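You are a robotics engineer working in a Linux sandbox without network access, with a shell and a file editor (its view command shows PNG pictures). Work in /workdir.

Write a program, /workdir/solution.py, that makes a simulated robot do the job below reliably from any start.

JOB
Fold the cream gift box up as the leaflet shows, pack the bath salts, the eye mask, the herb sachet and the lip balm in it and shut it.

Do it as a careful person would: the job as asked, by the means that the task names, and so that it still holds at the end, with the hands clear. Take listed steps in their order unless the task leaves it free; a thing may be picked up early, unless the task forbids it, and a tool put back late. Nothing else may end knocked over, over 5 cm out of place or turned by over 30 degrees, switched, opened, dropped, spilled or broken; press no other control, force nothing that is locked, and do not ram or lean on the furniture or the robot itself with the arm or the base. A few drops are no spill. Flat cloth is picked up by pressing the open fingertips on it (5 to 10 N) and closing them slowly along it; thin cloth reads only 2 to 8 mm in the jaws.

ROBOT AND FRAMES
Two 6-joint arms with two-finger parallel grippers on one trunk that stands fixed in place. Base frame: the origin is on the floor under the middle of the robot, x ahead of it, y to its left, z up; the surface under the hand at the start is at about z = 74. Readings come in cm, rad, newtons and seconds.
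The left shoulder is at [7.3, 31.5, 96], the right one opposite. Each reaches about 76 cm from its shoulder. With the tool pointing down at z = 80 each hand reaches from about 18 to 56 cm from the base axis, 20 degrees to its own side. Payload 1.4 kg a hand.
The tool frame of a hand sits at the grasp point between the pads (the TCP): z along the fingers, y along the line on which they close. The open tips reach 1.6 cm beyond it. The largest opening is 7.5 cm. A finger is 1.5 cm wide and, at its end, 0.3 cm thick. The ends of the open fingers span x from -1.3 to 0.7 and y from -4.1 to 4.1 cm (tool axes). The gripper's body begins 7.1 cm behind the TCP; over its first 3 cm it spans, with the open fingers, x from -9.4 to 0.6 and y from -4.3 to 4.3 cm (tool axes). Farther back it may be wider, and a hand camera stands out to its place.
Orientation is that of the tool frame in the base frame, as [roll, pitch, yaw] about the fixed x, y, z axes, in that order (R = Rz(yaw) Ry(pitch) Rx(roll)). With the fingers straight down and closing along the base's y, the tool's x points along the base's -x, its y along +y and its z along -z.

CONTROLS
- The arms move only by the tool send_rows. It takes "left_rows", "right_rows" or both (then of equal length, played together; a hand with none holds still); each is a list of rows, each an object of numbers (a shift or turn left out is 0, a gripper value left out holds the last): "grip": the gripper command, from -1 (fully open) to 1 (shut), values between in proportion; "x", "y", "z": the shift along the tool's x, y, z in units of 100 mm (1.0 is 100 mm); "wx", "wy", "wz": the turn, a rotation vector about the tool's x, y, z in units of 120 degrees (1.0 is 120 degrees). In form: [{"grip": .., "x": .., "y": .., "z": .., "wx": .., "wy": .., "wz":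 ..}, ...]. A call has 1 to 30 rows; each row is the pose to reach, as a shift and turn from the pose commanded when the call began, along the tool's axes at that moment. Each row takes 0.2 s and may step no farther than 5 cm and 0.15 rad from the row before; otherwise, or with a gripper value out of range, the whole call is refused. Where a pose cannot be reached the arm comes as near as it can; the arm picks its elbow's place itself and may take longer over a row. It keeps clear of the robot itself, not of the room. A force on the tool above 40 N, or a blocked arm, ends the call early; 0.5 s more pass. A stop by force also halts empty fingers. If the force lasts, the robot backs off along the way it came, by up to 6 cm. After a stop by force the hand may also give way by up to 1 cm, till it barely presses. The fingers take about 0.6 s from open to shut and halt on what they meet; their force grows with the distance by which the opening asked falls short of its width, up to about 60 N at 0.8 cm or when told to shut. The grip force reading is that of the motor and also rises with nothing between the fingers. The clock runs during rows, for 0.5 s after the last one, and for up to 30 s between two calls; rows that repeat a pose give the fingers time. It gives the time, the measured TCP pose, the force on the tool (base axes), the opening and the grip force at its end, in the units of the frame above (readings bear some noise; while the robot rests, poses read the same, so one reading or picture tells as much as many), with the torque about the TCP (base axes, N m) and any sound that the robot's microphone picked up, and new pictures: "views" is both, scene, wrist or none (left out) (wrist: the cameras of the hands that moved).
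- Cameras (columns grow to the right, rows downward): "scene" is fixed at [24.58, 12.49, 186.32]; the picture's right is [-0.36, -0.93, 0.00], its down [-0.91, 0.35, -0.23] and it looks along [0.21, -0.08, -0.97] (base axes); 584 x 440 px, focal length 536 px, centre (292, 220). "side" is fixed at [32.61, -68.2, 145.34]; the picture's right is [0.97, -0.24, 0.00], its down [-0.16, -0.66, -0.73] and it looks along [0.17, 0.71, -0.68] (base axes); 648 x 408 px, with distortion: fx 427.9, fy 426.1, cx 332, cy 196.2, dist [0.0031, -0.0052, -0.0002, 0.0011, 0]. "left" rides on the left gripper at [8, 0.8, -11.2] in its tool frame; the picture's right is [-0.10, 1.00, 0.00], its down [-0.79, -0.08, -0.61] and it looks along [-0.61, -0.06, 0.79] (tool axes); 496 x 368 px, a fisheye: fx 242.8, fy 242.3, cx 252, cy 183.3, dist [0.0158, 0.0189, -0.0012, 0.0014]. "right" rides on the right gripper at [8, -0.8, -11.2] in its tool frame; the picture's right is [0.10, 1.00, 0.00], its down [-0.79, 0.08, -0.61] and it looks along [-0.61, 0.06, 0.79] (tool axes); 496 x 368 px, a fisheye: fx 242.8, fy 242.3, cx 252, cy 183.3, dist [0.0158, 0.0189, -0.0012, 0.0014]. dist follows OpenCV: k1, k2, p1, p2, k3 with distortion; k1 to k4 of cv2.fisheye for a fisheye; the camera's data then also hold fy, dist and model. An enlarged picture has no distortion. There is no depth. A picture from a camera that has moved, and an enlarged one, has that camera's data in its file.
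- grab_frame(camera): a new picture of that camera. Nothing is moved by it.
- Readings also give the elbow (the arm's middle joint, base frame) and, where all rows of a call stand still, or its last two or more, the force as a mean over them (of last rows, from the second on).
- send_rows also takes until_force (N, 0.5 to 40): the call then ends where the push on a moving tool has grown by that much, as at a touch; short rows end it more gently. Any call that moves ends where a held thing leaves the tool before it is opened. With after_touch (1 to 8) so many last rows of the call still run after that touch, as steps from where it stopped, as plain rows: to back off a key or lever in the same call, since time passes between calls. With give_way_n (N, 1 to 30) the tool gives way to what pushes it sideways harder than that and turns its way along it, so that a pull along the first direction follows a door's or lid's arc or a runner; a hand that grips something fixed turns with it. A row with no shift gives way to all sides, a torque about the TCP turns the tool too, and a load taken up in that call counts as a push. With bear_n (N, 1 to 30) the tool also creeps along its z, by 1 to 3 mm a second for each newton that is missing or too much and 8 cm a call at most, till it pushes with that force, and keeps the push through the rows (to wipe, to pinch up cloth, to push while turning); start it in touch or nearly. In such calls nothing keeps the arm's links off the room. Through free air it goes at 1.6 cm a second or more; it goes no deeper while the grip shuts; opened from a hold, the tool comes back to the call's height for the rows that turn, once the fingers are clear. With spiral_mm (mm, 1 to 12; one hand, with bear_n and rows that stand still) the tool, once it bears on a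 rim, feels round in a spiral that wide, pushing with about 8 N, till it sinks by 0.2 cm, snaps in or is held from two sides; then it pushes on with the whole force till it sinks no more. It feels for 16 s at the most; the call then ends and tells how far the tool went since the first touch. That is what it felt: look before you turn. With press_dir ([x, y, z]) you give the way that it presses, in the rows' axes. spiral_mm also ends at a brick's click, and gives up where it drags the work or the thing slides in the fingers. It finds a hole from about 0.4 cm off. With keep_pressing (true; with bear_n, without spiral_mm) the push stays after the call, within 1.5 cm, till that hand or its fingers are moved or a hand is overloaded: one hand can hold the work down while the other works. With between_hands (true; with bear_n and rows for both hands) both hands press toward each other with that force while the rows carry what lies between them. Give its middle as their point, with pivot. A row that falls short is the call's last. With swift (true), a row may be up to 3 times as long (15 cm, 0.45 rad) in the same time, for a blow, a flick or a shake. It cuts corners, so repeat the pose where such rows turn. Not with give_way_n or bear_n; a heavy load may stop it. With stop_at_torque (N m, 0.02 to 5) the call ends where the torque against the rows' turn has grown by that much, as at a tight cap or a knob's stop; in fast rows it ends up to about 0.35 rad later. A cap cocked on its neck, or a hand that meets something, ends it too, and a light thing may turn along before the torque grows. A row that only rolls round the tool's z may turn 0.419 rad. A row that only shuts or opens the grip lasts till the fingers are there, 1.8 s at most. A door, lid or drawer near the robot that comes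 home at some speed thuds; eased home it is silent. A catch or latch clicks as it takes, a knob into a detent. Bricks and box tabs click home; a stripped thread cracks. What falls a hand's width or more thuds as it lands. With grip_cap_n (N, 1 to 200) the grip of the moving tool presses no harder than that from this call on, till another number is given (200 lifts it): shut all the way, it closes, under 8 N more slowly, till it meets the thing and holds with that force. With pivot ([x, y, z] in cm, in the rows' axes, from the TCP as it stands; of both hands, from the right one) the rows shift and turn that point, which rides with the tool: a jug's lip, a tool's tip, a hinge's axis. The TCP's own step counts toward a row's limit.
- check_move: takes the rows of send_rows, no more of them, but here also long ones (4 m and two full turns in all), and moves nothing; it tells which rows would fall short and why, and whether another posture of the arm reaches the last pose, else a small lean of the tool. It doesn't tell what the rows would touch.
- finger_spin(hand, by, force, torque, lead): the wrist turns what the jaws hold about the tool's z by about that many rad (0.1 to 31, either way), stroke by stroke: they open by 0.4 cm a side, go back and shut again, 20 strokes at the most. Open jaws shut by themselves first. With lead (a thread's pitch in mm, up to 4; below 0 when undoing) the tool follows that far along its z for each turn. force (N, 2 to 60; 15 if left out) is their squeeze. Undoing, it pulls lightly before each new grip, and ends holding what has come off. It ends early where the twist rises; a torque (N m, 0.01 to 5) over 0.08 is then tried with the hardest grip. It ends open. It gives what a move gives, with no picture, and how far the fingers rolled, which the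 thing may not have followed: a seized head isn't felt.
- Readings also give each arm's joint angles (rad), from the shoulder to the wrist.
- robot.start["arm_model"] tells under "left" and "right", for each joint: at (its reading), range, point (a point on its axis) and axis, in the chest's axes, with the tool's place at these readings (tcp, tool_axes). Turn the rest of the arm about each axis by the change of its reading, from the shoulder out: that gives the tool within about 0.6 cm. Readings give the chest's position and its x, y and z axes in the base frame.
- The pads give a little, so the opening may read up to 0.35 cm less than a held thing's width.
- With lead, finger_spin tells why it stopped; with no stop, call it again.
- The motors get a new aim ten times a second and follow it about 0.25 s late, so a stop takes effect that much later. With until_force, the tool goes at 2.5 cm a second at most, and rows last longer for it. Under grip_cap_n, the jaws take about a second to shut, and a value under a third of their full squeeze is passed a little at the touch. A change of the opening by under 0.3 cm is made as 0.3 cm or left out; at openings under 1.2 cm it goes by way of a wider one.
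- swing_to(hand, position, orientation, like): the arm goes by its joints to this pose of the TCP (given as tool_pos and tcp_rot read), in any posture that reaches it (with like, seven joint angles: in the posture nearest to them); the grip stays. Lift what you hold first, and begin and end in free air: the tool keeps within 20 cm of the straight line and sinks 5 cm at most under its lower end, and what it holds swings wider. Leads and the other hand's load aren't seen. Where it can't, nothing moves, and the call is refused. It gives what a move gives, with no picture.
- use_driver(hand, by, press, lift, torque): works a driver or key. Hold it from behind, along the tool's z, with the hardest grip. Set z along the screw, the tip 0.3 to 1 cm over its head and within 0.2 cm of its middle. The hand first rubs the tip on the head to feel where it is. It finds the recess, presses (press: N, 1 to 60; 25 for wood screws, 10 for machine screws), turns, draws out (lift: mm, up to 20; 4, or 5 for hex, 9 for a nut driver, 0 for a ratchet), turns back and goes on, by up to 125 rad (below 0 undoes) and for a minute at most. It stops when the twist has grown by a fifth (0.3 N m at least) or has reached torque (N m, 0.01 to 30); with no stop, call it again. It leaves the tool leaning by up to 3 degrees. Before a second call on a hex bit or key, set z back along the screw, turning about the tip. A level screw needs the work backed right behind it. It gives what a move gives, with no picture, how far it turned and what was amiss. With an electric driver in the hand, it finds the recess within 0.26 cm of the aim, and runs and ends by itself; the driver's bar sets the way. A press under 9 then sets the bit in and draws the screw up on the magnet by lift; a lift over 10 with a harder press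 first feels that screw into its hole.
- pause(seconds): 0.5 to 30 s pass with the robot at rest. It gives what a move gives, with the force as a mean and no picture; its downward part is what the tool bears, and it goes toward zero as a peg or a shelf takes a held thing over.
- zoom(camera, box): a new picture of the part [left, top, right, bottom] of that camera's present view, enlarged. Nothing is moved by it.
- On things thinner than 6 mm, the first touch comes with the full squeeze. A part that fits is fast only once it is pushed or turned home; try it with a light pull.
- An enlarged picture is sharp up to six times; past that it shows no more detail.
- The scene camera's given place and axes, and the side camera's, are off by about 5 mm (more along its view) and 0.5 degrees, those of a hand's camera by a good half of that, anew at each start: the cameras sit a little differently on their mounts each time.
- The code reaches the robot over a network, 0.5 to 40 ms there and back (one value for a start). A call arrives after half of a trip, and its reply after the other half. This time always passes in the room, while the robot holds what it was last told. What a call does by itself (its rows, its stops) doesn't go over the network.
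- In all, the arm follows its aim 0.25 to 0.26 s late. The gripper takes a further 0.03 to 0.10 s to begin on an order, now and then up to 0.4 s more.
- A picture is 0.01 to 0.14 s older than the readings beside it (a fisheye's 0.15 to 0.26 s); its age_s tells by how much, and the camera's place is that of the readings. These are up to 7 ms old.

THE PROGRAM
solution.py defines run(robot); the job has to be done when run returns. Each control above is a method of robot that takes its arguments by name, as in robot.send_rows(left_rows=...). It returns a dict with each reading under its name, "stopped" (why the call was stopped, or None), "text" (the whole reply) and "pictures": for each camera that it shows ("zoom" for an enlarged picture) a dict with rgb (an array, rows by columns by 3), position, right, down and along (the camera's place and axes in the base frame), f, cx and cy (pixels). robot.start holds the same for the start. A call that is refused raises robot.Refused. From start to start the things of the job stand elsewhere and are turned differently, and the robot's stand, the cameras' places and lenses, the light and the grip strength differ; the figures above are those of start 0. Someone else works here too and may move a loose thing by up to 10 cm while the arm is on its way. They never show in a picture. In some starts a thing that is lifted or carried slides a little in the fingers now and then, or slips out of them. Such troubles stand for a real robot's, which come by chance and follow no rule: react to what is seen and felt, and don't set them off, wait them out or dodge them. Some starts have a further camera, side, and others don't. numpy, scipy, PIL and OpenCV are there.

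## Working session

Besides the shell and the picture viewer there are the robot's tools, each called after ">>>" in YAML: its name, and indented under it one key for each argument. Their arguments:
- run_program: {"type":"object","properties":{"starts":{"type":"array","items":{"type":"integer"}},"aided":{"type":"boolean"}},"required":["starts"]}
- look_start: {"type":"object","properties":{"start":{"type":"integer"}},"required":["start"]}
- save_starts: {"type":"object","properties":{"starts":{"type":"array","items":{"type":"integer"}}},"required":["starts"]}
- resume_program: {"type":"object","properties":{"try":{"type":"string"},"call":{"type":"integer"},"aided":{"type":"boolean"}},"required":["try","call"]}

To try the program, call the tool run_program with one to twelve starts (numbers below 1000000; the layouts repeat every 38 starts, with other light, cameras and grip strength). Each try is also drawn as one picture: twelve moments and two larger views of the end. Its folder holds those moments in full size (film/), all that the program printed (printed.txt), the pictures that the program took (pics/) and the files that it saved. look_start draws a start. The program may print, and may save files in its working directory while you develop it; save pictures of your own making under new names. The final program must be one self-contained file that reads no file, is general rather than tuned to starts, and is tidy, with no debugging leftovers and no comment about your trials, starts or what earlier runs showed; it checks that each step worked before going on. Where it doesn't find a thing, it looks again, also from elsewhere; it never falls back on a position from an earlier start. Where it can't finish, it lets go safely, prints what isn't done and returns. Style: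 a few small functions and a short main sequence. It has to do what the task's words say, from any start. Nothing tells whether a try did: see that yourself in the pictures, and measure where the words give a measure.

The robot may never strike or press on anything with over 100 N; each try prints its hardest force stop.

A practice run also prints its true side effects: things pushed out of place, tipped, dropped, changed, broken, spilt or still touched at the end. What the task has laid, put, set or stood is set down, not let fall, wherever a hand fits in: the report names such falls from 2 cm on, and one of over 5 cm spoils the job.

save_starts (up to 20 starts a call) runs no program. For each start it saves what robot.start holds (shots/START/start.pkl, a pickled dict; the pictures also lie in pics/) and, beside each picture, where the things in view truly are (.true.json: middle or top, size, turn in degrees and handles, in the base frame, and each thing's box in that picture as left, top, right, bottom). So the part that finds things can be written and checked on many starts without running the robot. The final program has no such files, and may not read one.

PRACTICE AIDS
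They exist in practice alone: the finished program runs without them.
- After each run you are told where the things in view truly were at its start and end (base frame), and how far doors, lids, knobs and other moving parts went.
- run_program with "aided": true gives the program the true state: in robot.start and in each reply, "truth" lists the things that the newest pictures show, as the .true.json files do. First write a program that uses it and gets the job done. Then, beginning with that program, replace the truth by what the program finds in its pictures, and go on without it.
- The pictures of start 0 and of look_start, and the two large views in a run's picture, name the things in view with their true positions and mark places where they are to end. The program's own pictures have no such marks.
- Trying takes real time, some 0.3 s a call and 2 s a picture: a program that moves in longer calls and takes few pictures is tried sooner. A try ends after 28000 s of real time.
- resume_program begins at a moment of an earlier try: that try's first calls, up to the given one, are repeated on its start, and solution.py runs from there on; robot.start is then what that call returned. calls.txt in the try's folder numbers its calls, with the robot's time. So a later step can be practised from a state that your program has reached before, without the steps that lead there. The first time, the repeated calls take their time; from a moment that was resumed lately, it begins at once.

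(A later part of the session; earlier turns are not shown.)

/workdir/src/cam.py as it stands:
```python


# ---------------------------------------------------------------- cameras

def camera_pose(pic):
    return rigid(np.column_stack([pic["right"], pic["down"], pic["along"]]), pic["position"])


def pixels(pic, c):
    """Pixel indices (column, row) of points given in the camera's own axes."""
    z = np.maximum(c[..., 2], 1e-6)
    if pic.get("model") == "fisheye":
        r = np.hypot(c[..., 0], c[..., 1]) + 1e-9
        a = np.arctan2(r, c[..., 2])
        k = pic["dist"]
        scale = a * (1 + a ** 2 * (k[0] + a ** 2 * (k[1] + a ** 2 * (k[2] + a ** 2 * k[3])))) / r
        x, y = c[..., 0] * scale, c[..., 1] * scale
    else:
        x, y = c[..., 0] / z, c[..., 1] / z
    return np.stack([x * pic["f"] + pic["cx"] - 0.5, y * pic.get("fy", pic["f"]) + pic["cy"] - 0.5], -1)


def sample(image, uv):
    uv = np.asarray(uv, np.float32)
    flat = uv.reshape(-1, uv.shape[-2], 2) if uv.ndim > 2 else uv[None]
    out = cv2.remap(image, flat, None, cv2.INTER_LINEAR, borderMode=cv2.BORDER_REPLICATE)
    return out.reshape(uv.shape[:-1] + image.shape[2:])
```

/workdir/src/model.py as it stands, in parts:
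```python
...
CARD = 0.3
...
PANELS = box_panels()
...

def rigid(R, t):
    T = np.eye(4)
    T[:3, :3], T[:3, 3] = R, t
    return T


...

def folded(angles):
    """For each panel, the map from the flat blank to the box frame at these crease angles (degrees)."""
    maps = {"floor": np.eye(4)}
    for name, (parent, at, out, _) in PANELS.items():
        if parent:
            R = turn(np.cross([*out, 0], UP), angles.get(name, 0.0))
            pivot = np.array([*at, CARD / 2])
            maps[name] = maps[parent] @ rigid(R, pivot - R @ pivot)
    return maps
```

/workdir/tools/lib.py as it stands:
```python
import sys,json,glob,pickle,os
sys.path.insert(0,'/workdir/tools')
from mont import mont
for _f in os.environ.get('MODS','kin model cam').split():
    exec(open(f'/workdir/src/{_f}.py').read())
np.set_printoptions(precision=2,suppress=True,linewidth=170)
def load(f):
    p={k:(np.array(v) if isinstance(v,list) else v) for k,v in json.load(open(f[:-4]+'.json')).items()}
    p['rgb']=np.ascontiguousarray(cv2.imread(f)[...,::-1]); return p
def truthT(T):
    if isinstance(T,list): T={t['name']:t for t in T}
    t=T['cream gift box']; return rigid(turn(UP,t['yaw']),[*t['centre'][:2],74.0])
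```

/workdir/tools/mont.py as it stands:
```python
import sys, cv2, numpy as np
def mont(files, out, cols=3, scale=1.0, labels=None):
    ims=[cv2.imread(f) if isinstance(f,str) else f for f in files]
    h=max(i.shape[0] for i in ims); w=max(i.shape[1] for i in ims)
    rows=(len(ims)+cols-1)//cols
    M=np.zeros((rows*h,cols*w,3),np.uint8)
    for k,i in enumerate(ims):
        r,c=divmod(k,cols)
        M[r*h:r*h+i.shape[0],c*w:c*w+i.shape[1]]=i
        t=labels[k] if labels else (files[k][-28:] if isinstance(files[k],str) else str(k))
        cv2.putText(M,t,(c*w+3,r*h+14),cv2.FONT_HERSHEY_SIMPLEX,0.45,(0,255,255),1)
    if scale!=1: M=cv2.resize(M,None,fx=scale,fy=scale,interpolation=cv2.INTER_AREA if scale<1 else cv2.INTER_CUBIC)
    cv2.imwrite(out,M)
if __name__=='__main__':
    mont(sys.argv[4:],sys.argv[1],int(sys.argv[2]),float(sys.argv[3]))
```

View /workdir/v/a.png

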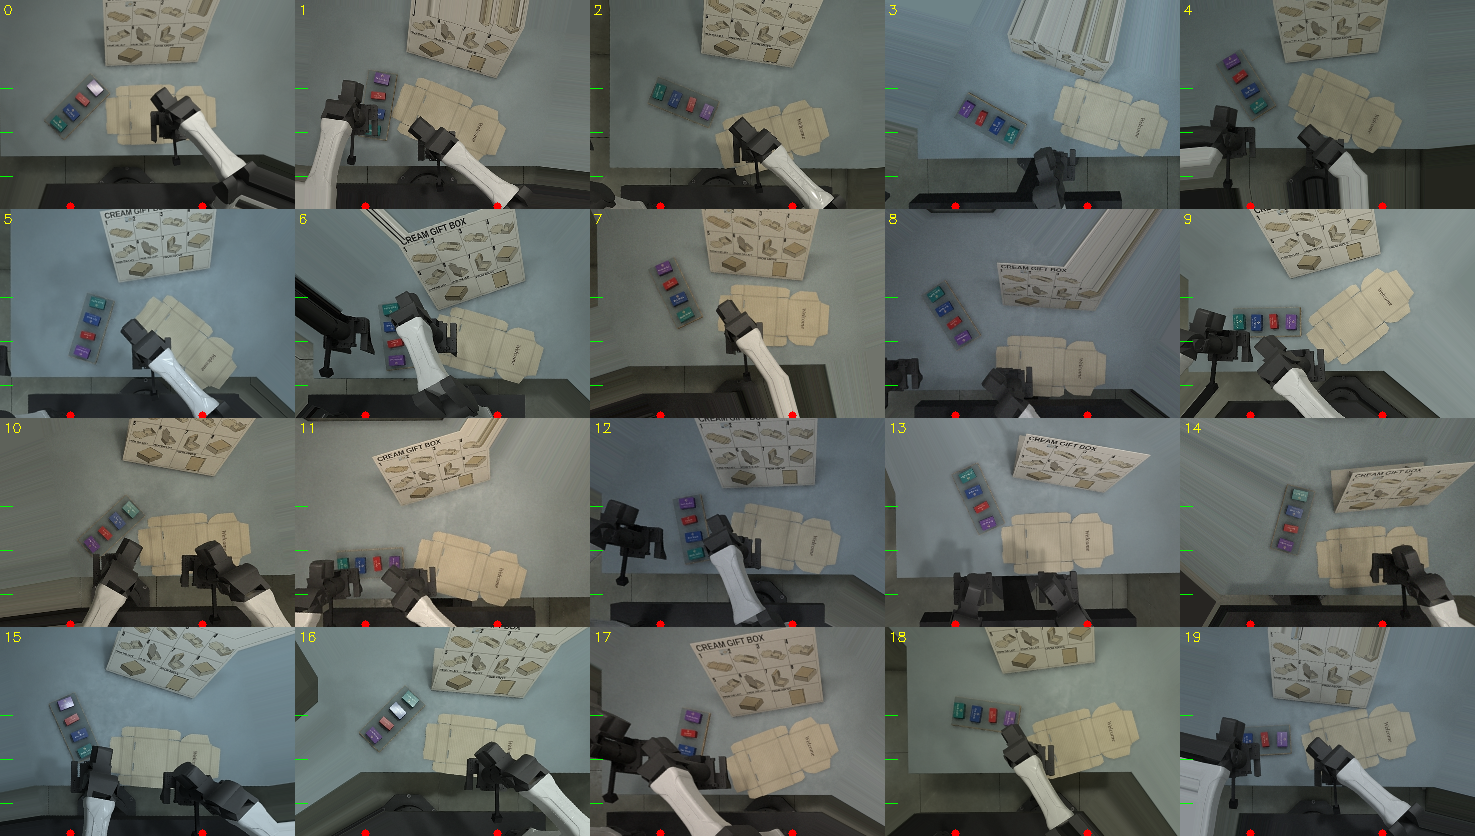

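View /workdir/v/b.png

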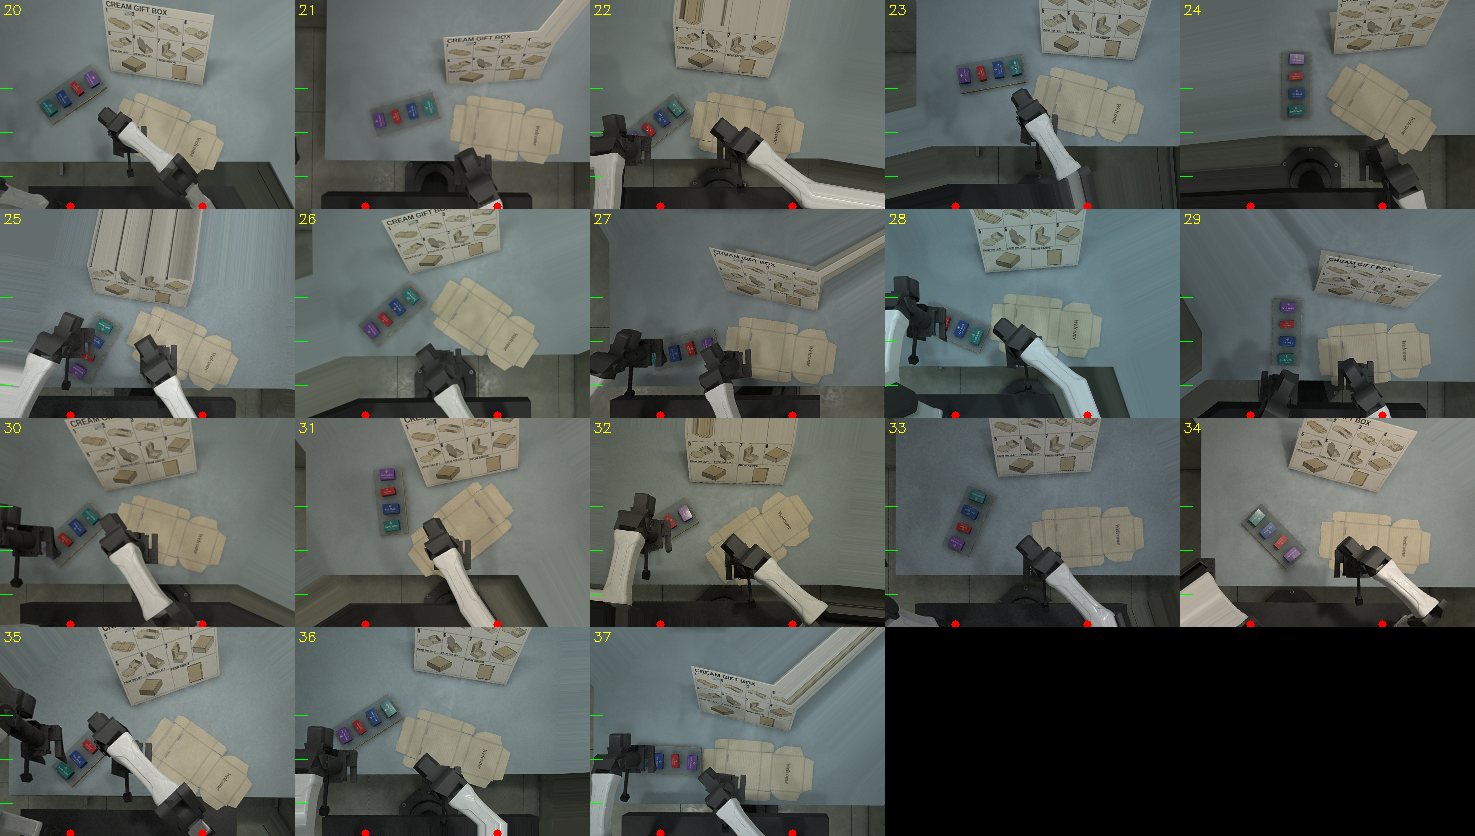

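```bash
cd /workdir; mkdir -p old; cp src/*.py old/; rm src/x[1-4].py src/x_basic.py
cat > src/kin.py <<'E'
import numpy as np
import cv2
from scipy.spatial.transform import Rotation

# ---------------------------------------------------------------- geometry
# Lengths are in cm. A hand's pose is a 4 x 4 matrix: the tool's axes, placed at the fingertips.

UP = np.array([0.0, 0.0, 1.0])


def unit(v):
    v = np.asarray(v, float)
    return v / (np.linalg.norm(v) + 1e-12)


def cross(a, b):
    return np.array([a[1] * b[2] - a[2] * b[1], a[2] * b[0] - a[0] * b[2], a[0] * b[1] - a[1] * b[0]])


def rotation(vector):
    return cv2.Rodrigues(np.asarray(vector, float))[0]


def rotvec(R):
    return Rotation.from_matrix(R).as_rotvec()


def turn(axis, degrees):
    return rotation(unit(axis) * np.radians(degrees))


def heading(degrees):
    return np.array([np.cos(np.radians(degrees)), np.sin(np.radians(degrees)), 0.0])


def rigid(R, t):
    T = np.eye(4)
    T[:3, :3], T[:3, 3] = R, t
    return T


def nudge(six):
    return rigid(rotation(six[3:]), six[:3])


def inverse(T):
    return rigid(T[:3, :3].T, -T[:3, :3].T @ T[:3, 3])


def carry(T, points):
    return np.asarray(points, float) @ T[:3, :3].T + T[:3, 3]


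def shifted(T, by):
    return rigid(T[:3, :3], T[:3, 3] + by)


def between(A, B, part):
    R = A[:3, :3] @ rotation(part * rotvec(A[:3, :3].T @ B[:3, :3]))
    return rigid(R, A[:3, 3] + part * (B[:3, 3] - A[:3, 3]))


def apart(A, B):
    """Distance (cm) and angle (rad) between two poses."""
    return np.linalg.norm(B[:3, 3] - A[:3, 3]), np.linalg.norm(rotvec(A[:3, :3].T @ B[:3, :3]))


def frame(z, x):
    """Tool axes with the fingers along z and the hand camera towards x."""
    z = unit(z)
    x = unit(np.asarray(x, float) - z * np.dot(x, z))
    return np.column_stack([x, cross(z, x), z])


def lean(towards, tilt, camera):
    """Tool axes pointing down with the camera on one heading, then leant over towards another (degrees)."""
    return turn(cross(UP, heading(towards)), tilt) @ frame(-UP, heading(camera))


# ---------------------------------------------------------------- the arms

SIDE = {"left": 1.0, "right": -1.0}
TIP = 1.6
ARM_BASE = np.array([6.0, -30.0, 96.0])
JOINT_LOW = np.array([-2.583, -1.536, 0.35, -1.536, 0.035, -2.059])
JOINT_HIGH = np.array([3.019, 2.059, 3.054, 1.536, 3.107, 2.059])


def forward(hand, q):
    """The hand's pose at these joint angles, and a point and the axis of each joint. The left arm is a mirror image."""
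    mirror = np.array([1.0, -SIDE[hand], 1.0])
    out, n = heading(np.degrees(q[0])), heading(np.degrees(q[0]) + 90)

    def along(pitch):
        return np.sin(pitch) * out + np.cos(pitch) * UP

    shoulder = ARM_BASE + 2.0 * out
    elbow = shoulder + 26.4 * along(q[1])
    fore = elbow + 24.5 * along(q[1] + q[2]) - 6.0 * along(q[1] + q[2] + np.pi / 2)
    u = along(q[1] + q[2] + q[3])
    wrist = fore + 7.4 * u
    z, x0 = np.cos(q[4]) * n + np.sin(q[4]) * u, cross(n, u)
    x = np.cos(q[5]) * x0 + np.sin(q[5]) * cross(z, x0)
    pose = rigid(frame(z * mirror, x * mirror), (wrist + (16.63 + TIP) * z + 4.4 * x) * mirror)
    points = np.array([ARM_BASE, shoulder, elbow, fore, wrist, wrist]) * mirror
    return pose, points, np.array([UP, n, n, n, x0, z]) * mirror * mirror[1]


def joints_for(hand, pose):
    """Joint angles for a pose; where it is too far away, the elbow's angle falls below its range."""
    mirror = np.array([1.0, -SIDE[hand], 1.0])
    x, z = pose[:3, 0] * mirror, pose[:3, 2] * mirror
    wrist = pose[:3, 3] * mirror - (16.63 + TIP) * z - 4.4 * x - ARM_BASE
    q1 = np.arctan2(wrist[1], wrist[0])
    out, n = heading(np.degrees(q1)), heading(np.degrees(q1) + 90)
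    pitch = np.arctan2(z @ out, z[2])
    u = np.sin(pitch) * out + np.cos(pitch) * UP
    r, h = (wrist - 7.4 * u) @ out - 2.0, wrist[2] - 7.4 * u[2]
    a, b = 26.4, np.hypot(24.5, 6.0)
    c = (r * r + h * h - a * a - b * b) / (2 * a * b)
    bend = np.arccos(np.clip(c, -1, 1))
    q2 = np.arctan2(r, h) - np.arctan2(b * np.sin(bend), a + b * np.cos(bend))
    q3 = bend + np.arctan2(6.0, 24.5) - max(0.0, c - 1)
    q4 = (pitch - q2 - q3 + np.pi) % (2 * np.pi) - np.pi
    x0 = cross(n, u)
    return np.array([q1, q2, q3, q4, np.arccos(np.clip(z @ n, -1, 1)), np.arctan2(cross(x0, x) @ z, x0 @ x)])


def joint_margin(hand, pose):
    """How far (rad) a pose lies inside the joints' ranges; negative where it can't be reached."""
    q = joints_for(hand, pose)
    return float(np.minimum(q - JOINT_LOW, JOINT_HIGH - q).min())


def jacobian(hand, q):
    """Shift of the fingertips (cm) for a radian of each joint."""
    pose, points, axes = forward(hand, q)
    return np.cross(axes, pose[:3, 3] - points).T
E
python3 - <<'E'
import re
s=open('/workdir/src/model.py').read()
a=s.index('def rigid'); b=s.index('def folded')
s=s[:a]+s[b:]
s=s.replace("np.cross([*out, 0], UP)","cross([*out, 0], UP)")
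open('/workdir/src/model.py','w').write(s)
E
python3 - <<'E'
import sys; sys.path.insert(0,'/workdir/tools')
from lib import *
L=pickle.load(open('runs/009_start22/log.pkl','rb'))
E=[]
for cmd,r in L:
  for h in SIDE:
    q=np.delete(r[h+'_joint angles'],2)
    R=Rotation.from_euler('xyz',r[h+'_tcp_rot']).as_matrix(); T=rigid(R,r[h+'_tool_pos']+TIP*R[:,2])
    F=forward(h,q)[0]
    J=jacobian(h,q); Jn=np.array([(forward(h,q+1e-5*e)[0][:3,3]-F[:3,3])/1e-5 for e in np.eye(6)]).T
    E.append([*(F[:3,3]-T[:3,3]),apart(F,T)[1]*1000,abs(joints_for(h,F)-q).max()*1e3,abs(joints_for(h,T)-q).max()*1e3,abs(J-Jn).max()])
E=np.array(E); print(E.mean(0),E.std(0),abs(E).max(0))
print(L[5][1]['right_joint angles'],L[5][1]['right_tool_pos'],L[5][1]['right_tcp_rot'], L[5][1].keys())
E
```

```text
[-0.01 -0.01  0.    1.37  0.    1.33  0.  ] [0.02 0.02 0.02 0.59 0.   0.96 0.  ] [ 0.07  0.1   0.09  4.06  0.   11.9   0.  ]
[0.801, 0.431, 0.0, 2.066, 0.105, 1.557, -0.833] [37.66, -1.66, 81.83] [-2.732, 0.362, -1.428] dict_keys(['stopped', 'clock', 'left_tool_pos', 'left_tcp_rot', 'left_force', 'left_moment', 'left_width', 'left_finger_force', 'left_joint angles', 'left_elbow', 'right_tool_pos', 'right_tcp_rot', 'right_force', 'right_moment', 'right_width', 'right_finger_force', 'right_joint angles', 'right_elbow', "right joints allow a turn about the tool's z of", 'chest position', 'chest axes', 'truth'])
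```

```bash
cd /workdir
cat > src/arm.py <<'E'


# ---------------------------------------------------------------- moving the soft arms

STIFFNESS = np.array([80.0, 80.0, 80.0, 20.0, 10.0, 10.0]) * 100      # N cm for a radian
DRAG_UP = np.array([5.0, 13.0, 12.0, 10.0, 9.0, 7.0]) / 1000          # how far a moving joint trails its aim
DRAG_DOWN = np.array([5.0, 20.0, 12.0, 12.0, 9.0, 7.0]) / 1000


class Trouble(Exception):
    pass


class Arm:
    """Moves a hand through true poses, allowing for its joints' offsets, friction and softness."""

    def __init__(self, robot, hand, belief):
        self.robot, self.hand, self.belief = robot, hand, belief
        self.read(robot.start)
        self.aim, self.wanted = self.read_pose, self.q
        self.lead, self.push = np.zeros(6), np.zeros(3)

    def read(self, reply):
        R = Rotation.from_euler("xyz", reply[self.hand + "_tcp_rot"]).as_matrix()
        self.reply = reply
        self.read_pose = rigid(R, reply[self.hand + "_tool_pos"] + TIP * R[:, 2])
        self.q = joints_for(self.hand, self.read_pose)
        self.width = reply[self.hand + "_width"]

    def true_pose(self, q):
        return forward(self.hand, q + self.belief[self.hand])[0]

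    @property
    def pose(self):
        return self.true_pose(self.q)

    @property
    def goal(self):
        return self.true_pose(self.wanted)

    def joints(self, pose):
        return joints_for(self.hand, pose) - self.belief[self.hand]

    def move(self, *poses, pace=2.5, **options):
        """Along straight lines through the poses, pace cm a row."""
        path, start = [], self.goal
        for pose in poses:
            far, angle = apart(start, pose)
            n = int(max(far / pace, angle / min(0.11, 0.07 * pace))) + 1
            path += [self.joints(between(start, pose, k / n)) for k in range(1, n + 1)]
            start = pose
        return self.follow(path, **options)

    def swing(self, pose, **options):
        """Through free air, all joints turning evenly."""
        change = self.joints(pose) - self.wanted
        far, angle = apart(self.goal, pose)
        n = int(max(far / 3.5, angle / 0.11, np.abs(change).max() / 0.11)) + 1
        return self.follow([self.wanted + change * k / n for k in range(1, n + 1)], **options)

    def follow(self, path, push=(0, 0, 0), width=None, hold=0, **options):
        """Plays a path of joint readings while the push on the fingertips (N) goes over to the one given."""
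        aims, pushes = [self.aim], np.linspace(self.push, push, len(path) + 1)[1:]
        for q, force in zip(path, pushes):
            self.lead = np.clip(self.lead + 6 * (q - self.wanted), np.minimum(self.lead, -DRAG_DOWN),
                                np.maximum(self.lead, DRAG_UP))
            self.wanted, self.push = q, force
            q = np.clip(q + self.lead + force @ jacobian(self.hand, q) / STIFFNESS, JOINT_LOW + 0.01, JOINT_HIGH - 0.01)
            last, aim = aims[-1], forward(self.hand, q)[0]
            far, angle = apart(last, aim)
            n = int(max(far / 4.6, angle / 0.145)) + 1
            aims += [between(last, aim, k / n) for k in range(1, n + 1)]
        aims = aims[1:] + aims[-1:] * hold
        for k in range(0, len(aims), 30):
            rows = [self.row(aim, width) for aim in aims[k:k + 30]]
            self.read(self.robot.send_rows(**{self.hand + "_rows": rows}, **options))
            self.aim = aims[k:k + 30][-1]
            if self.reply["stopped"] or any("out of reach" in key for key in self.reply):
                self.aim, self.wanted, self.lead, self.push = self.read_pose, self.q, np.zeros(6), np.zeros(3)
                raise Trouble(f"the {self.hand} arm was stopped: {self.reply['stopped'] or 'out of reach'}")
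        return self.pose[:3, 3] - self.goal[:3, 3]

    def row(self, aim, width):
        to_tcp = rigid(np.eye(3), -TIP * UP)
        step = inverse(self.aim @ to_tcp) @ aim @ to_tcp
        numbers = [*step[:3, 3] / 10, *np.degrees(rotvec(step[:3, :3])) / 120]
        row = dict(zip(("x", "y", "z", "wx", "wy", "wz"), map(float, numbers)))
        return row if width is None else {**row, "grip": 1 - 2 * width / 7.5}

    def settle(self, within=0.1):
        """In free air: takes up what the hand still lacks of its goal."""
        for _ in range(3):
            if apart(self.pose, self.goal)[0] < within:
                break
            goal, self.wanted = self.wanted, self.q
            self.lead = np.clip(joints_for(self.hand, self.aim) - self.q, -2 * DRAG_DOWN, 2 * DRAG_UP)
            self.follow([goal])

    def grip(self, width, **options):
        self.follow([self.wanted], push=self.push, width=width, **options)

    def press(self, force):
        """Pushes with that force (N) from where the fingertips are."""
        self.wanted = self.q
        self.lead = np.clip(6 * (force @ jacobian(self.hand, self.q)) / STIFFNESS, -DRAG_DOWN, DRAG_UP) * 0.5
        return self.follow([self.q] * 4, push=force)
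E
cat > src/est.py <<'E'


# ---------------------------------------------------------------- what is known, and how well

CREASES = [name for name in PANELS if name != "floor"]
MOUNT = [0.3] * 3 + [0.007] * 3
SPREAD = {"left": [0.03] * 6, "right": [0.03] * 6, "left camera": MOUNT, "right camera": MOUNT,
          "scene camera": [0.6, 0.6, 1.2] + [0.01] * 3, "sway": [0.08] * 3 + [0.004] * 3,
          "box": [2.0, 2.0, 0.05, 0.1], "creases": [0.2] * len(CREASES)}


class Belief:
    """Kalman estimate of the joints' offsets, the cameras' mounts, the box's place and its creases' angles."""

    def __init__(self):
        ends = np.cumsum([len(s) for s in SPREAD.values()])
        self.index = {name: np.arange(end - len(s), end) for (name, s), end in zip(SPREAD.items(), ends)}
        self.index.update({name: self.index["creases"][[k]] for k, name in enumerate(CREASES)})
        self.x = np.zeros(ends[-1])
        self.P = np.diag(np.concatenate(list(SPREAD.values())) ** 2)

    def __getitem__(self, name):
        return self.x[self.index[name]]

    def assume(self, name, value, spread):
        i = self.index[name]
        self.x[i], self.P[i, :], self.P[:, i] = value, 0, 0
        self.P[i, i] = np.square(spread)

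    def doubt(self, name, spread):
        self.P[self.index[name], self.index[name]] += np.square(spread)

    def slopes(self, predict, names):
        """The prediction, and how it changes with each of the unknowns named."""
        base = predict()
        J = np.zeros((*base.shape, len(self.x)))
        for i in np.concatenate([self.index[name] for name in names]):
            self.x[i] += 1e-4
            J[..., i] = (predict() - base) / 1e-4
            self.x[i] -= 1e-4
        return base, J

    def fuse(self, before, J, miss, noise, slack=0.0):
        """One step of a robust update of the estimate `before`. Returns the covariance that goes with it."""
        miss = miss + J @ (self.x - before)
        step, prior = self.x - before, np.linalg.inv(self.P)
        for wide in (4.0, 2.0, 1.0, 1.0):
            weight = 1 / noise ** 2 / (1 + ((miss - J @ step) / (wide * np.maximum(slack, noise))) ** 2)
            P = np.linalg.inv(prior + J.T @ (J * weight[:, None]))
            step = P @ J.T @ (weight * miss)
        self.x = before + step
        return P

    def learn(self, predict, names, seen, noise):
        base, J = self.slopes(predict, names)
        spread = np.sqrt(((J @ self.P) * J).sum(1))
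        self.P = self.fuse(self.x.copy(), J, seen - base, np.full(len(J), noise), spread)

    @property
    def box(self):
        x, y, z, yaw = self["box"]
        return rigid(rotation(yaw * UP), [x, y, z])

    @property
    def angles(self):
        return dict(zip(CREASES, self["creases"]))


class View:
    """A picture together with the way its camera's true pose follows from the belief."""

    def __init__(self, belief, pic, arm=None):
        self.belief, self.pic, self.arm = belief, pic, arm
        self.name = arm.hand if arm else "scene"
        self.q = arm.q if arm else None
        self.mount = inverse(arm.read_pose) @ camera_pose(pic) if arm else camera_pose(pic)
        self.unknowns = [self.name + " camera"] + ([self.name, "sway"] if arm else [])
        rgb = cv2.GaussianBlur(pic["rgb"].astype(np.float32), (0, 0), 0.7)
        self.light = rgb.mean(2)
        self.warmth = (rgb[..., 0] - rgb[..., 2]) / (self.light + 10)

    def on_hand(self):
        return self.mount @ nudge(self.belief[self.name + " camera"])

    def camera(self):
        if not self.arm:
            return self.on_hand()
        return self.arm.true_pose(self.q) @ nudge(self.belief["sway"]) @ self.on_hand()

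    def pixels(self, points):
        return pixels(self.pic, carry(inverse(self.camera()), points))


def outline_samples():
    """Points along the panels' edges in the flat blank: panel number, place and outward direction."""
    found = []
    for k, (_, _, _, outline) in enumerate(PANELS.values()):
        corners = np.array(outline, float)
        sign = np.sign(cv2.contourArea(corners.astype(np.float32), True))
        for a, b in zip(corners, np.roll(corners, -1, 0)):
            along = unit(b - a)
            for s in np.arange(0.3, np.linalg.norm(b - a) - 0.2, 0.5):
                found.append([k, *(a + s * along), CARD / 2, sign * along[1], -sign * along[0], 0])
    found = np.array(found)
    return found[:, 0].astype(int), found[:, 1:4], found[:, 4:]


EDGE_PANEL, EDGE_POINT, EDGE_OUT = outline_samples()


def panel_poses(belief):
    return belief.box @ np.array(list(folded(belief.angles).values()))


def place(poses, points):
    return np.einsum("nij,nj->ni", poses[:, :3, :3], points) + poses[:, :3, 3]


def first_hits(poses, eye, points):
    """For rays from the eye through the points, where each first meets a panel (1 is at the point), and which."""
    nearest, which = np.full(len(points), np.inf), np.full(len(points), -1)
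    for k, (T, mask) in enumerate(zip(poses, PANEL_MASKS)):
        e, p = carry(inverse(T), eye), carry(inverse(T), points)
        for face in (0.0, CARD):
            t = (face - e[2]) / (p[:, 2] - e[2] + 1e-9)
            cell = np.clip(((e + t[:, None] * (p - e))[:, :2] + 35) * 10, 0, 699).astype(int)
            hit = (mask[cell[:, 1], cell[:, 0]] > 0) & (t > 0) & (t < nearest)
            nearest[hit], which[hit] = t[hit], k
    return nearest, which


PANEL_MASKS = [cv2.fillPoly(np.zeros((700, 700), np.uint8), [((np.array(o) + 35) * 160 - 8).astype(np.int32)], 1, shift=4)
               for _, _, _, o in PANELS.values()]


def outlines(view):
    """The edge points that show against the table: panel, place in the blank, and outward direction in the picture."""
    poses, eye = panel_poses(view.belief), view.camera()[:3, 3]
    T = poses[EDGE_PANEL]
    middle = place(T, EDGE_POINT)
    local_eye = np.einsum("nji,nj->ni", T[:, :3, :3], eye - middle)
    far_face = -np.sign(local_eye[:, 2]) * np.sign((local_eye * EDGE_OUT).sum(1))
    points = EDGE_POINT + far_face[:, None] * UP * CARD / 2
    along = np.cross(UP, EDGE_OUT)
    across = np.cross(along, local_eye)
    across *= (np.sign((across * EDGE_OUT).sum(1)) / np.linalg.norm(across, axis=1))[:, None]
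    uv = view.pixels(place(T, points))
    tangent = view.pixels(place(T, points + 0.05 * along)) - uv
    normal = tangent[:, ::-1] * [1, -1] / (np.linalg.norm(tangent, axis=1)[:, None] + 1e-9)
    normal *= np.sign((normal * (view.pixels(place(T, points + 0.05 * across)) - uv)).sum(1))[:, None]
    clear = np.all([first_hits(poses, eye, place(T, points + gap * across))[1] < 0 for gap in (0.2, 0.7)], 0)
    size = np.array(view.light.shape[::-1])
    keep = clear & np.all((uv > 6) & (uv < size - 6), 1) & (carry(inverse(view.camera()), middle)[:, 2] > 2)
    return EDGE_PANEL[keep], points[keep], normal[keep]


def nearest_edges(view, uv, normal, reach):
    """How far out along each normal the card ends in the picture, and whether it does."""
    s = np.arange(-reach.max() - 3, reach.max() + 3.01, 0.5)
    line = uv[:, None] + normal[:, None] * s[None, :, None]
    warmth, light = sample(view.warmth, line), sample(view.light, line)
    drop = (warmth[:, :-4] - warmth[:, 4:]) * (np.minimum(light[:, :-4], light[:, 4:]) > 55)
    k = (drop * (np.abs(s[2:-2]) <= reach[:, None]))[:, 1:-1].argmax(1) + 1
    a, b, c = (drop[np.arange(len(k)), k + d] for d in (-1, 0, 1))
    return s[2:-2][k] + 0.25 * np.clip((a - c) / (a - 2 * b + c - 1e-9), -1, 1), b > 0.1


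def fit_box(view):
    """Brings the belief in line with the box's outline in a picture. Returns the share of it that was found."""
    belief = view.belief
    belief.assume("sway", 0, SPREAD["sway"])
    before, P, share = belief.x.copy(), belief.P, 0.0
    for most in (25, 14, 8, 4, 3):
        panel, points, normal = outlines(view)
        if len(panel) < 10:
            return 0.0
        uv, J = belief.slopes(lambda: view.pixels(place(panel_poses(belief)[panel], points)),
                              view.unknowns + ["box", "creases"])
        J = np.einsum("ni,nij->nj", normal, J)
        reach = np.clip(2.5 * np.sqrt(((J @ belief.P) * J).sum(1)), 3, most)
        miss, found = nearest_edges(view, uv, normal, reach)
        P = belief.fuse(before, J[found], miss[found], np.ones(found.sum()), reach[found] / 4)
        share = np.mean(found & (np.abs(miss) < 1.5))
    belief.P = P
    return share


def fit_fingertips(view):
    """Learns where the hand camera sits from the dark fingertips against the card."""
    half = view.arm.width / 2 + 0.1
    tips = np.array([[0.45, y, 0.0] for y in ((-half, half) if half > 2 else (0.0,))])

    def predict():
        return pixels(view.pic, carry(inverse(view.on_hand()), tips)).ravel()

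    seen = []
    for u, v in predict().reshape(-1, 2):
        grid = np.stack(np.meshgrid(u + np.arange(-18, 18, 0.25), v + np.arange(-18, 30, 0.25)), -1)
        patch = sample(view.light, grid)
        dark = patch < np.mean(np.percentile(patch, [5, 70]))
        count, labels = cv2.connectedComponents(dark.astype(np.uint8))
        rows, columns = np.nonzero(labels == np.argmax(np.bincount(labels[-1], dark[-1], count)))
        if np.percentile(patch, 70) < 2 * np.percentile(patch, 5) or not 8 < rows.min() < 150:
            return False
        top = rows < rows.min() + 8
        seen += [grid[rows[top], columns[top], 0].mean(), grid[rows.min(), 0, 1]]
    view.seen = np.array(seen) - predict()
    view.belief.learn(predict, [view.name + " camera"], np.array(seen), 0.5)
    return True
E
python3 - <<'E'
s=open('/workdir/src/model.py').read()
s=s.replace("turn(cross([*out, 0], UP), angles.get(name, 0.0))","rotation(np.radians(angles.get(name, 0.0)) * np.array([out[1], -out[0], 0]))")
open('/workdir/src/model.py','w').write(s)
s=open('/workdir/tools/lib.py').read()
s=s.replace("'kin model cam'","'kin model cam est arm'")
s+='''
class FakeRobot:
    def __init__(s,start): s.start=start
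'''
open('/workdir/tools/lib.py','w').write(s)
E
cat > tools/t4.py <<'E'
from lib import *
import time
out={h:[] for h in SIDE}
for s in range(38):
    d=pickle.load(open(f'shots/{s}/start.pkl','rb'))
    for h in SIDE:
        b=Belief(); a=Arm(FakeRobot(d),h,b); v=View(b,d['pictures'][h],a)
        if fit_fingertips(v): out[h].append(v.seen)
for h in SIDE:
    o=np.array(out[h]); print(h,len(o),np.median(o,0),o.mean(0),o.std(0), 'sep',(o[:,2]-o[:,0]).mean(),(o[:,2]-o[:,0]).std())
L=pickle.load(open('runs/009_start22/log.pkl','rb'))
fs=sorted(f for f in glob.glob('runs/009_start22/pics/*.png') if '/000' not in f)
b=Belief(); d=pickle.load(open(f'shots/22/start.pkl','rb'))
Tb=truthT(L[0][1]['truth']); yaw=np.arctan2(Tb[1,0],Tb[0,0]); print(Tb[:3,3],yaw)
b.assume('box',[Tb[0,3]+1,Tb[1,3]-.7,74,yaw+.03],SPREAD['box'])
arms={h:Arm(FakeRobot(d),h,b) for h in SIDE}
v=View(b,d['pictures']['scene']); print(fit_box(v),b['box'])
v=View(b,d['pictures']['right'],arms['right']); fit_fingertips(v);print(fit_box(v),b['box'])
for f in fs[::2]:
    h=f[:-4].split('_')[-1]; p=load(f)
    cmd,r=min(L,key=lambda e:np.linalg.norm(np.array(e[1][h+'_tool_pos'])+Rotation.from_euler('xyz',e[1][h+'_tcp_rot']).as_matrix()@[8,0.8*SIDE[h],-11.2]-p['position']))
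    a=arms[h]; a.read(r); v=View(b,p,a); t=time.time()
    pre=carry(inverse(b.box),a.pose[:3,3])
    ok=fit_fingertips(v); sh=fit_box(v)
    post=carry(inverse(b.box),(a.pose@nudge(b['sway']))[:3,3])
    print(f[-13:-4],ok,'%.2f %.2fs'%(sh,time.time()-t),'d',post-pre,'z %.2f'%post[2],b['box'],(b[h]*1000).round(0),b[h+' camera'][:3])
E
python3 tools/t4.py
```

```text
left 36 [-3.1  -2.12  0.01 -2.5 ] [-2.95 -2.4   0.5  -3.06] [2.66 2.37 3.81 2.92] sep 3.4429078074368005 3.9385546271348897
right 37 [-1.44 -1.75  2.15 -2.  ] [-1.69 -2.23  1.83 -1.92] [3.15 3.11 3.01 3.06] sep 3.5149541576893073 2.6829354638161886
[43.4 -2.5 74. ] 2.967059728387393
0.7697841726618705 [43.03 -2.38 74.    2.97]
0.7589928057553957 [43.41 -2.29 74.    2.97]
006_right True 0.86 0.15s d [-0.13  0.38 -0.07] z 6.83 [43.63 -2.58 74.    2.97] [-10.  -9.  19.  -8.  -1. -14.] [-0.27  0.25 -0.17]
011_right True 0.85 0.12s d [-0.19  0.15 -0.04] z 7.00 [43.75 -2.61 73.99  2.98] [-15.  -7.  17.  -7.  -2. -19.] [-0.3   0.23 -0.21]
017_right True 0.97 0.12s d [ 0.15 -0.29 -0.16] z 9.08 [43.59 -2.16 73.99  2.97] [ -2.   2.   6. -10.   2.  -4.] [-0.29  0.31 -0.25]
024_right True 0.85 0.11s d [ 0.14 -0.07  0.18] z 8.52 [43.46 -2.25 73.99  2.97] [-2. -3. 13. -9.  1. -3.] [-0.27  0.31 -0.26]
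029_right True 0.78 0.11s d [0.08 0.01 0.03] z 7.33 [43.43 -2.23 73.99  2.97] [-0. -3. 13. -9.  1. -2.] [-0.26  0.32 -0.27]
035_right True 0.97 0.11s d [ 0.16 -0.21  0.  ] z 7.88 [43.36 -2.44 74.    2.97] [ -1.  -8.  21. -11.   1.  -3.] [-0.25  0.3  -0.31]
042_right True 0.78 0.11s d [-0.19  0.08  0.06] z 6.14 [43.35 -2.28 74.    2.97] [  0.  -4.  15. -11.   0.   0.] [-0.23  0.31 -0.34]
047_right True 0.77 0.10s d [-0.12  0.05  0.06] z 6.14 [43.35 -2.2  74.    2.97] [  1.  -2.  12. -10.  -0.   2.] [-0.23  0.32 -0.36]
053_right True 0.92 0.10s d [0.03 0.04 0.03] z 5.67 [43.34 -2.22 74.    2.97] [  1.  -3.  14. -11.  -0.   2.] [-0.22  0.33 -0.37]
060_right True 0.76 0.11s d [ 0.02 -0.02  0.06] z 4.99 [43.36 -2.22 73.99  2.97] [  1.  -2.  13. -10.   0.   1.] [-0.23  0.33 -0.37]
065_right True 0.78 0.11s d [-0.11 -0.    0.06] z 5.50 [43.38 -2.19 73.99  2.97] [  1.  -1.  10. -10.   0.   1.] [-0.23  0.33 -0.37]
079_right True 0.82 0.11s d [0.03 0.01 0.23] z 0.56 [43.34 -2.22 73.99  2.97] [  1.  -4.  15. -12.  -0.   0.] [-0.23  0.34 -0.37]
082_right True 0.81 0.11s d [0.03 0.05 0.06] z 0.55 [43.32 -2.23 73.98  2.97] [  1.  -5.  16. -13.  -0.  -0.] [-0.23  0.34 -0.38]
/092_left True 0.81 0.11s d [ 0.52 -1.04 -0.25] z 5.77 [43.34 -2.28 73.98  2.97] [-14.  -2.  13.  21. -11. -32.] [ 0.17  0.28 -0.03]
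/098_left True 0.68 0.22s d [-0.23 -0.07 -0.18] z 6.04 [43.28 -2.17 73.98  2.97] [-16.   3.  10.  22.  -9. -35.] [ 0.18  0.27 -0.15]
/103_left True 0.72 0.13s d [0.14 0.06 0.09] z 7.28 [43.33 -2.24 73.99  2.97] [-14.   1.  11.  21.  -9. -38.] [ 0.18  0.29 -0.08]
/109_left True 0.78 0.22s d [-0.12  0.19 -0.14] z 6.35 [43.33 -2.22 73.99  2.97] [-14.   8.   5.  18. -10. -38.] [ 0.16  0.34 -0.28]
/115_left True 0.63 0.11s d [-0.15  0.15 -0.03] z 4.10 [43.33 -2.25 73.99  2.97] [-13.  12.  -1.  19. -10. -40.] [ 0.13  0.35 -0.36]
/120_left True 0.63 0.23s d [-0.13 -0.04  0.  ] z 5.16 [43.3  -2.24 73.99  2.97] [-13.  14.  -2.  18. -10. -39.] [ 0.13  0.36 -0.44]
/126_left True 0.88 0.14s d [-0.02  0.12  0.12] z 4.60 [43.29 -2.29 73.98  2.97] [-12.  15.  -4.  20. -10. -37.] [ 0.15  0.36 -0.42]
/132_left True 0.69 0.10s d [-0.04  0.05  0.17] z 5.20 [43.28 -2.25 73.99  2.97] [-13.  13.  -3.  20. -11. -38.] [ 0.12  0.36 -0.43]
/137_left True 0.68 0.10s d [-0.06 -0.01  0.12] z 5.24 [43.28 -2.24 73.99  2.97] [-13.  13.  -3.  20. -12. -38.] [ 0.12  0.36 -0.45]
/142_left True 0.76 0.12s d [ 0.15 -0.05 -0.09] z 7.23 [43.25 -2.31 73.99  2.97] [-11.  14.  -4.  21. -10. -35.] [ 0.13  0.36 -0.43]
/155_left True 0.57 0.15s d [0.06 0.1  0.16] z 0.32 [43.23 -2.29 73.99  2.97] [-11.  12.  -2.  20. -10. -34.] [ 0.13  0.36 -0.41]
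/157_left True 0.57 0.10s d [-0.13  0.07  0.51] z 0.44 [43.21 -2.27 73.99  2.97] [-11.   8.   2.  18. -10. -35.] [ 0.12  0.35 -0.35]
```

```bash
cd /workdir
sed -i 's/half = view.arm.width \/ 2 + 0.1/half = view.arm.width \/ 2 + 0.17/; s/\[\[0.45, y, 0.0\]/[[0.6, y, 0.03]/' src/est.py
cat > src/xb.py <<'E'

import pickle
np.set_printoptions(precision=2,suppress=True,linewidth=170)
SHORT={'right side':'side+','left side':'side-','right front ear':'front ear+','left front ear':'front ear-','right back ear':'back ear+','left back ear':'back ear-','front wall':'front','wall top':'top','inner wall':'inner','back wall':'back','lid':'lid','right lid wing':'wing+','left lid wing':'wing-','lid flap':'flap'}
class Spy:
    def __init__(s,robot): s.r=robot; s.start=robot.start; s.T={}; s.n=0; s.log=[]; s.note(robot.start); s.Refused=robot.Refused
    def note(s,r):
        s.now={t['name']:t for t in r.get('truth',[])}; s.T.update(s.now)
        for k,v in r.items():
            if 'sound' in k or 'heard' in k or 'micro' in k: print('  !!',s.n,k,v)
        s.log.append({k:v for k,v in r.items() if k not in('pictures','text')})
    def __getattr__(s,name):
        def f(**kw):
            r=getattr(s.r,name)(**kw); s.n+=1; s.note(r); return r
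        return f
    def angles(s): return {SHORT[n[15:]]:t['now'] for n,t in s.now.items() if 'now' in t and n[15:] in SHORT}
    def save(s): pickle.dump(s.log,open('log.pkl','wb'))
class X:
    def __init__(s,robot):
        s.r=Spy(robot); s.b=Belief(); s.L=Arm(s.r,'left',s.b); s.R=Arm(s.r,'right',s.b)
        t=s.r.T['cream gift box']; s.b.assume('box',[*t['centre'][:2],74,np.radians(t['yaw'])],[.1,.1,.03,.01])
    def p(s,v): return carry(s.b.box,v)
    def d(s,v): return s.b.box[:3,:3]@np.array(v,float)
    def at(s,v,R): return rigid(R,s.p(v))
    def loc(s,a): return carry(inverse(s.b.box),a.pose[:3,3])
    def look(s,a,tips=False):
        v=View(s.b,s.r.grab_frame(camera=a.hand)['pictures'][a.hand],a)
        if tips: fit_fingertips(v)
        return fit_box(v)
    def scene(s): s.r.grab_frame(camera='scene')
    def zoom(s,cam='side',c=(0,0,3),half=16):
        pic=s.r.start['pictures'][cam]; P=s.p(c)
        u=pixels(pic,carry(inverse(camera_pose(pic)),P)); k=half*pic['f']/np.linalg.norm(P-pic['position'])
        H,W=pic['rgb'].shape[:2]
        s.r.zoom(camera=cam,box=[int(v) for v in (max(0,u[0]-k*W/H),max(0,u[1]-k),min(W,u[0]+k*W/H),min(H,u[1]+k))])
    def st(s,tag,a=None):
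        t=s.r.T['cream gift box']
        print(s.r.n,tag,'' if a is None else f'tip {s.loc(a)} goal {carry(inverse(s.b.box),a.goal[:3,3])}','box',t['centre'],t['yaw'],t['tilt'],{k:v for k,v in s.r.angles().items() if abs(v)>.5})
    def sync(s):
        t=s.r.T['cream gift box']; y=np.radians(t['yaw']); y+=2*np.pi*round((s.b['box'][3]-y)/2/np.pi)
        s.b.assume('box',[*t['centre'][:2],74,y],[.05,.05,.02,.007])
        for k,v in s.r.angles().items(): s.b.assume(k,v,.3)
    def park(s,a):
        sg=SIDE[a.hand]; a.move(shifted(a.goal,UP*max(0,90-a.goal[2,3]))); a.swing(rigid(lean(0,0,sg*140),[24,sg*42,94]))
    def calib(s,a):
        sg=SIDE[a.hand]
        for k,(v,R) in enumerate((((0,0,14),lean(sg*140,15,sg*160)),((-4,-sg*2,7),lean(sg*120,40,sg*120)),((5,-sg*2,7),lean(sg*70,20,sg*70)))):
            T=s.at(v,R)
            if joint_margin(a.hand,T)<.05: print('skip',k); continue
            a.swing(T,width=7.5 if k==0 else 0,hold=3); s.look(a,True)
        print(a.hand,(s.b[a.hand]*1000).round(0),s.b[a.hand+' camera'][:3])
E
cat > src/e1.py <<'E'
def run(robot):
    x=X(robot); L,R=x.L,x.R
    x.park(R); x.calib(L); x.park(L); x.calib(R); x.park(R); x.scene()
    RL=lean(110,35,110)
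    L.swing(x.at((1,-3,6),RL)); L.move(x.at((1,-3,1.5),RL)); L.settle(); L.move(x.at((1,-3,0.2),RL),pace=.5); x.st('pin',L)
    L.press([0,0,-20]); x.st('pressed',L)
    RR=lean(-85,35,-85)
    print(joint_margin('right',x.at((-14.5,3,0),RR)))
    R.swing(x.at((-14.5,3,6),RR)); R.move(x.at((-14.3,3,1.2),RR)); R.settle(); x.st('over',R)
    R.move(x.at((-14.3,3,0.1),RR),pace=.5); x.st('down',R); z0=x.loc(R)[2]
    R.move(x.at((-13.5,3,0.1),RR),pace=.5,push=x.d((4,0,0))); x.st('in',R)
    def arc(a,r): return x.at((-8.65-r*np.cos(np.radians(a)),3,z0+r*np.sin(np.radians(a))),RR)
    R.move(*[arc(a,5.0) for a in range(2,21,2)],push=x.d((3,0,0))); x.st('20',R)
    R.move(*[arc(a,4.6) for a in range(22,41,3)]); x.st('40',R)
    x.zoom()
    for A in (60,80,100,120,135):
        R.move(*[arc(a,4.0) for a in range(40,A+1,5)]); x.st(A,R)
        R.move(*[arc(a,4.0) for a in range(A,19,-5)]); x.st('back',R)
    x.r.pause(seconds=20); x.st('20s')
    x.zoom()
    x.r.save()
E
cat > tools/mk.sh <<'E'
#!/bin/bash
cd /workdir/src; cat kin.py model.py cam.py est.py arm.py xb.py "$@" > ../solution.py; python3 -m py_compile ../solution.py
E
chmod +x tools/mk.sh; tools/mk.sh e1.py
python3 - <<'E'
import json,glob
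for s in range(38):
    T={}
    for f in glob.glob(f'/workdir/shots/{s}/pics/*.true.json'):
        d=json.load(open(f)); T.update({t['name']:t for t in d['things']})
    b=T['cream gift box']; print(s,b['centre'][:2],b['yaw'],'S' if glob.glob(f'/workdir/shots/{s}/pics/*side.png') else '-',end=' | ')
E
```

```text
0 [47.1, -4.6] -178.0 S | 1 [46.4, -1.6] 158.0 S | 2 [36.0, -15.1] -164.0 S | 3 [48.0, -33.9] 162.0 S | 4 [52.8, -7.5] 157.0 S | 5 [42.6, -17.1] 142.0 S | 6 [40.0, -19.8] 164.0 S | 7 [51.0, -16.0] 176.0 S | 8 [29.3, -6.5] 177.0 S | 9 [49.5, -14.8] -143.0 S | 10 [42.8, -19.5] -176.0 S | 11 [33.0, -10.9] 165.0 S | 12 [45.4, -19.2] 169.0 S | 13 [43.2, -8.8] -178.0 S | 14 [35.9, -18.1] -176.0 S | 15 [41.4, -5.6] 176.0 S | 16 [45.7, -14.6] 173.0 S | 17 [38.4, -18.6] -159.0 S | 18 [46.5, -20.7] -165.0 S | 19 [48.1, -12.8] -166.0 S | 20 [42.8, -7.9] 158.0 S | 21 [43.5, -28.6] 171.0 S | 22 [43.4, -2.5] 170.0 S | 23 [53.4, -23.9] 165.0 S | 24 [53.6, -25.0] 148.0 S | 25 [38.9, -16.5] 156.0 S | 26 [51.0, -20.1] 146.0 S | 27 [35.2, -18.2] 172.0 S | 28 [47.2, -3.9] 174.0 S | 29 [35.6, -18.7] -175.0 S | 30 [47.5, -8.5] 164.0 S | 31 [52.5, -17.9] 39.0 S | 32 [41.0, -9.7] -145.0 S | 33 [45.6, -23.3] -176.0 S | 34 [43.6, -20.2] 176.0 S | 35 [42.0, -22.7] 145.0 S | 36 [46.5, -4.2] 163.0 S | 37 [34.3, -6.1] 176.0 S | 
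```

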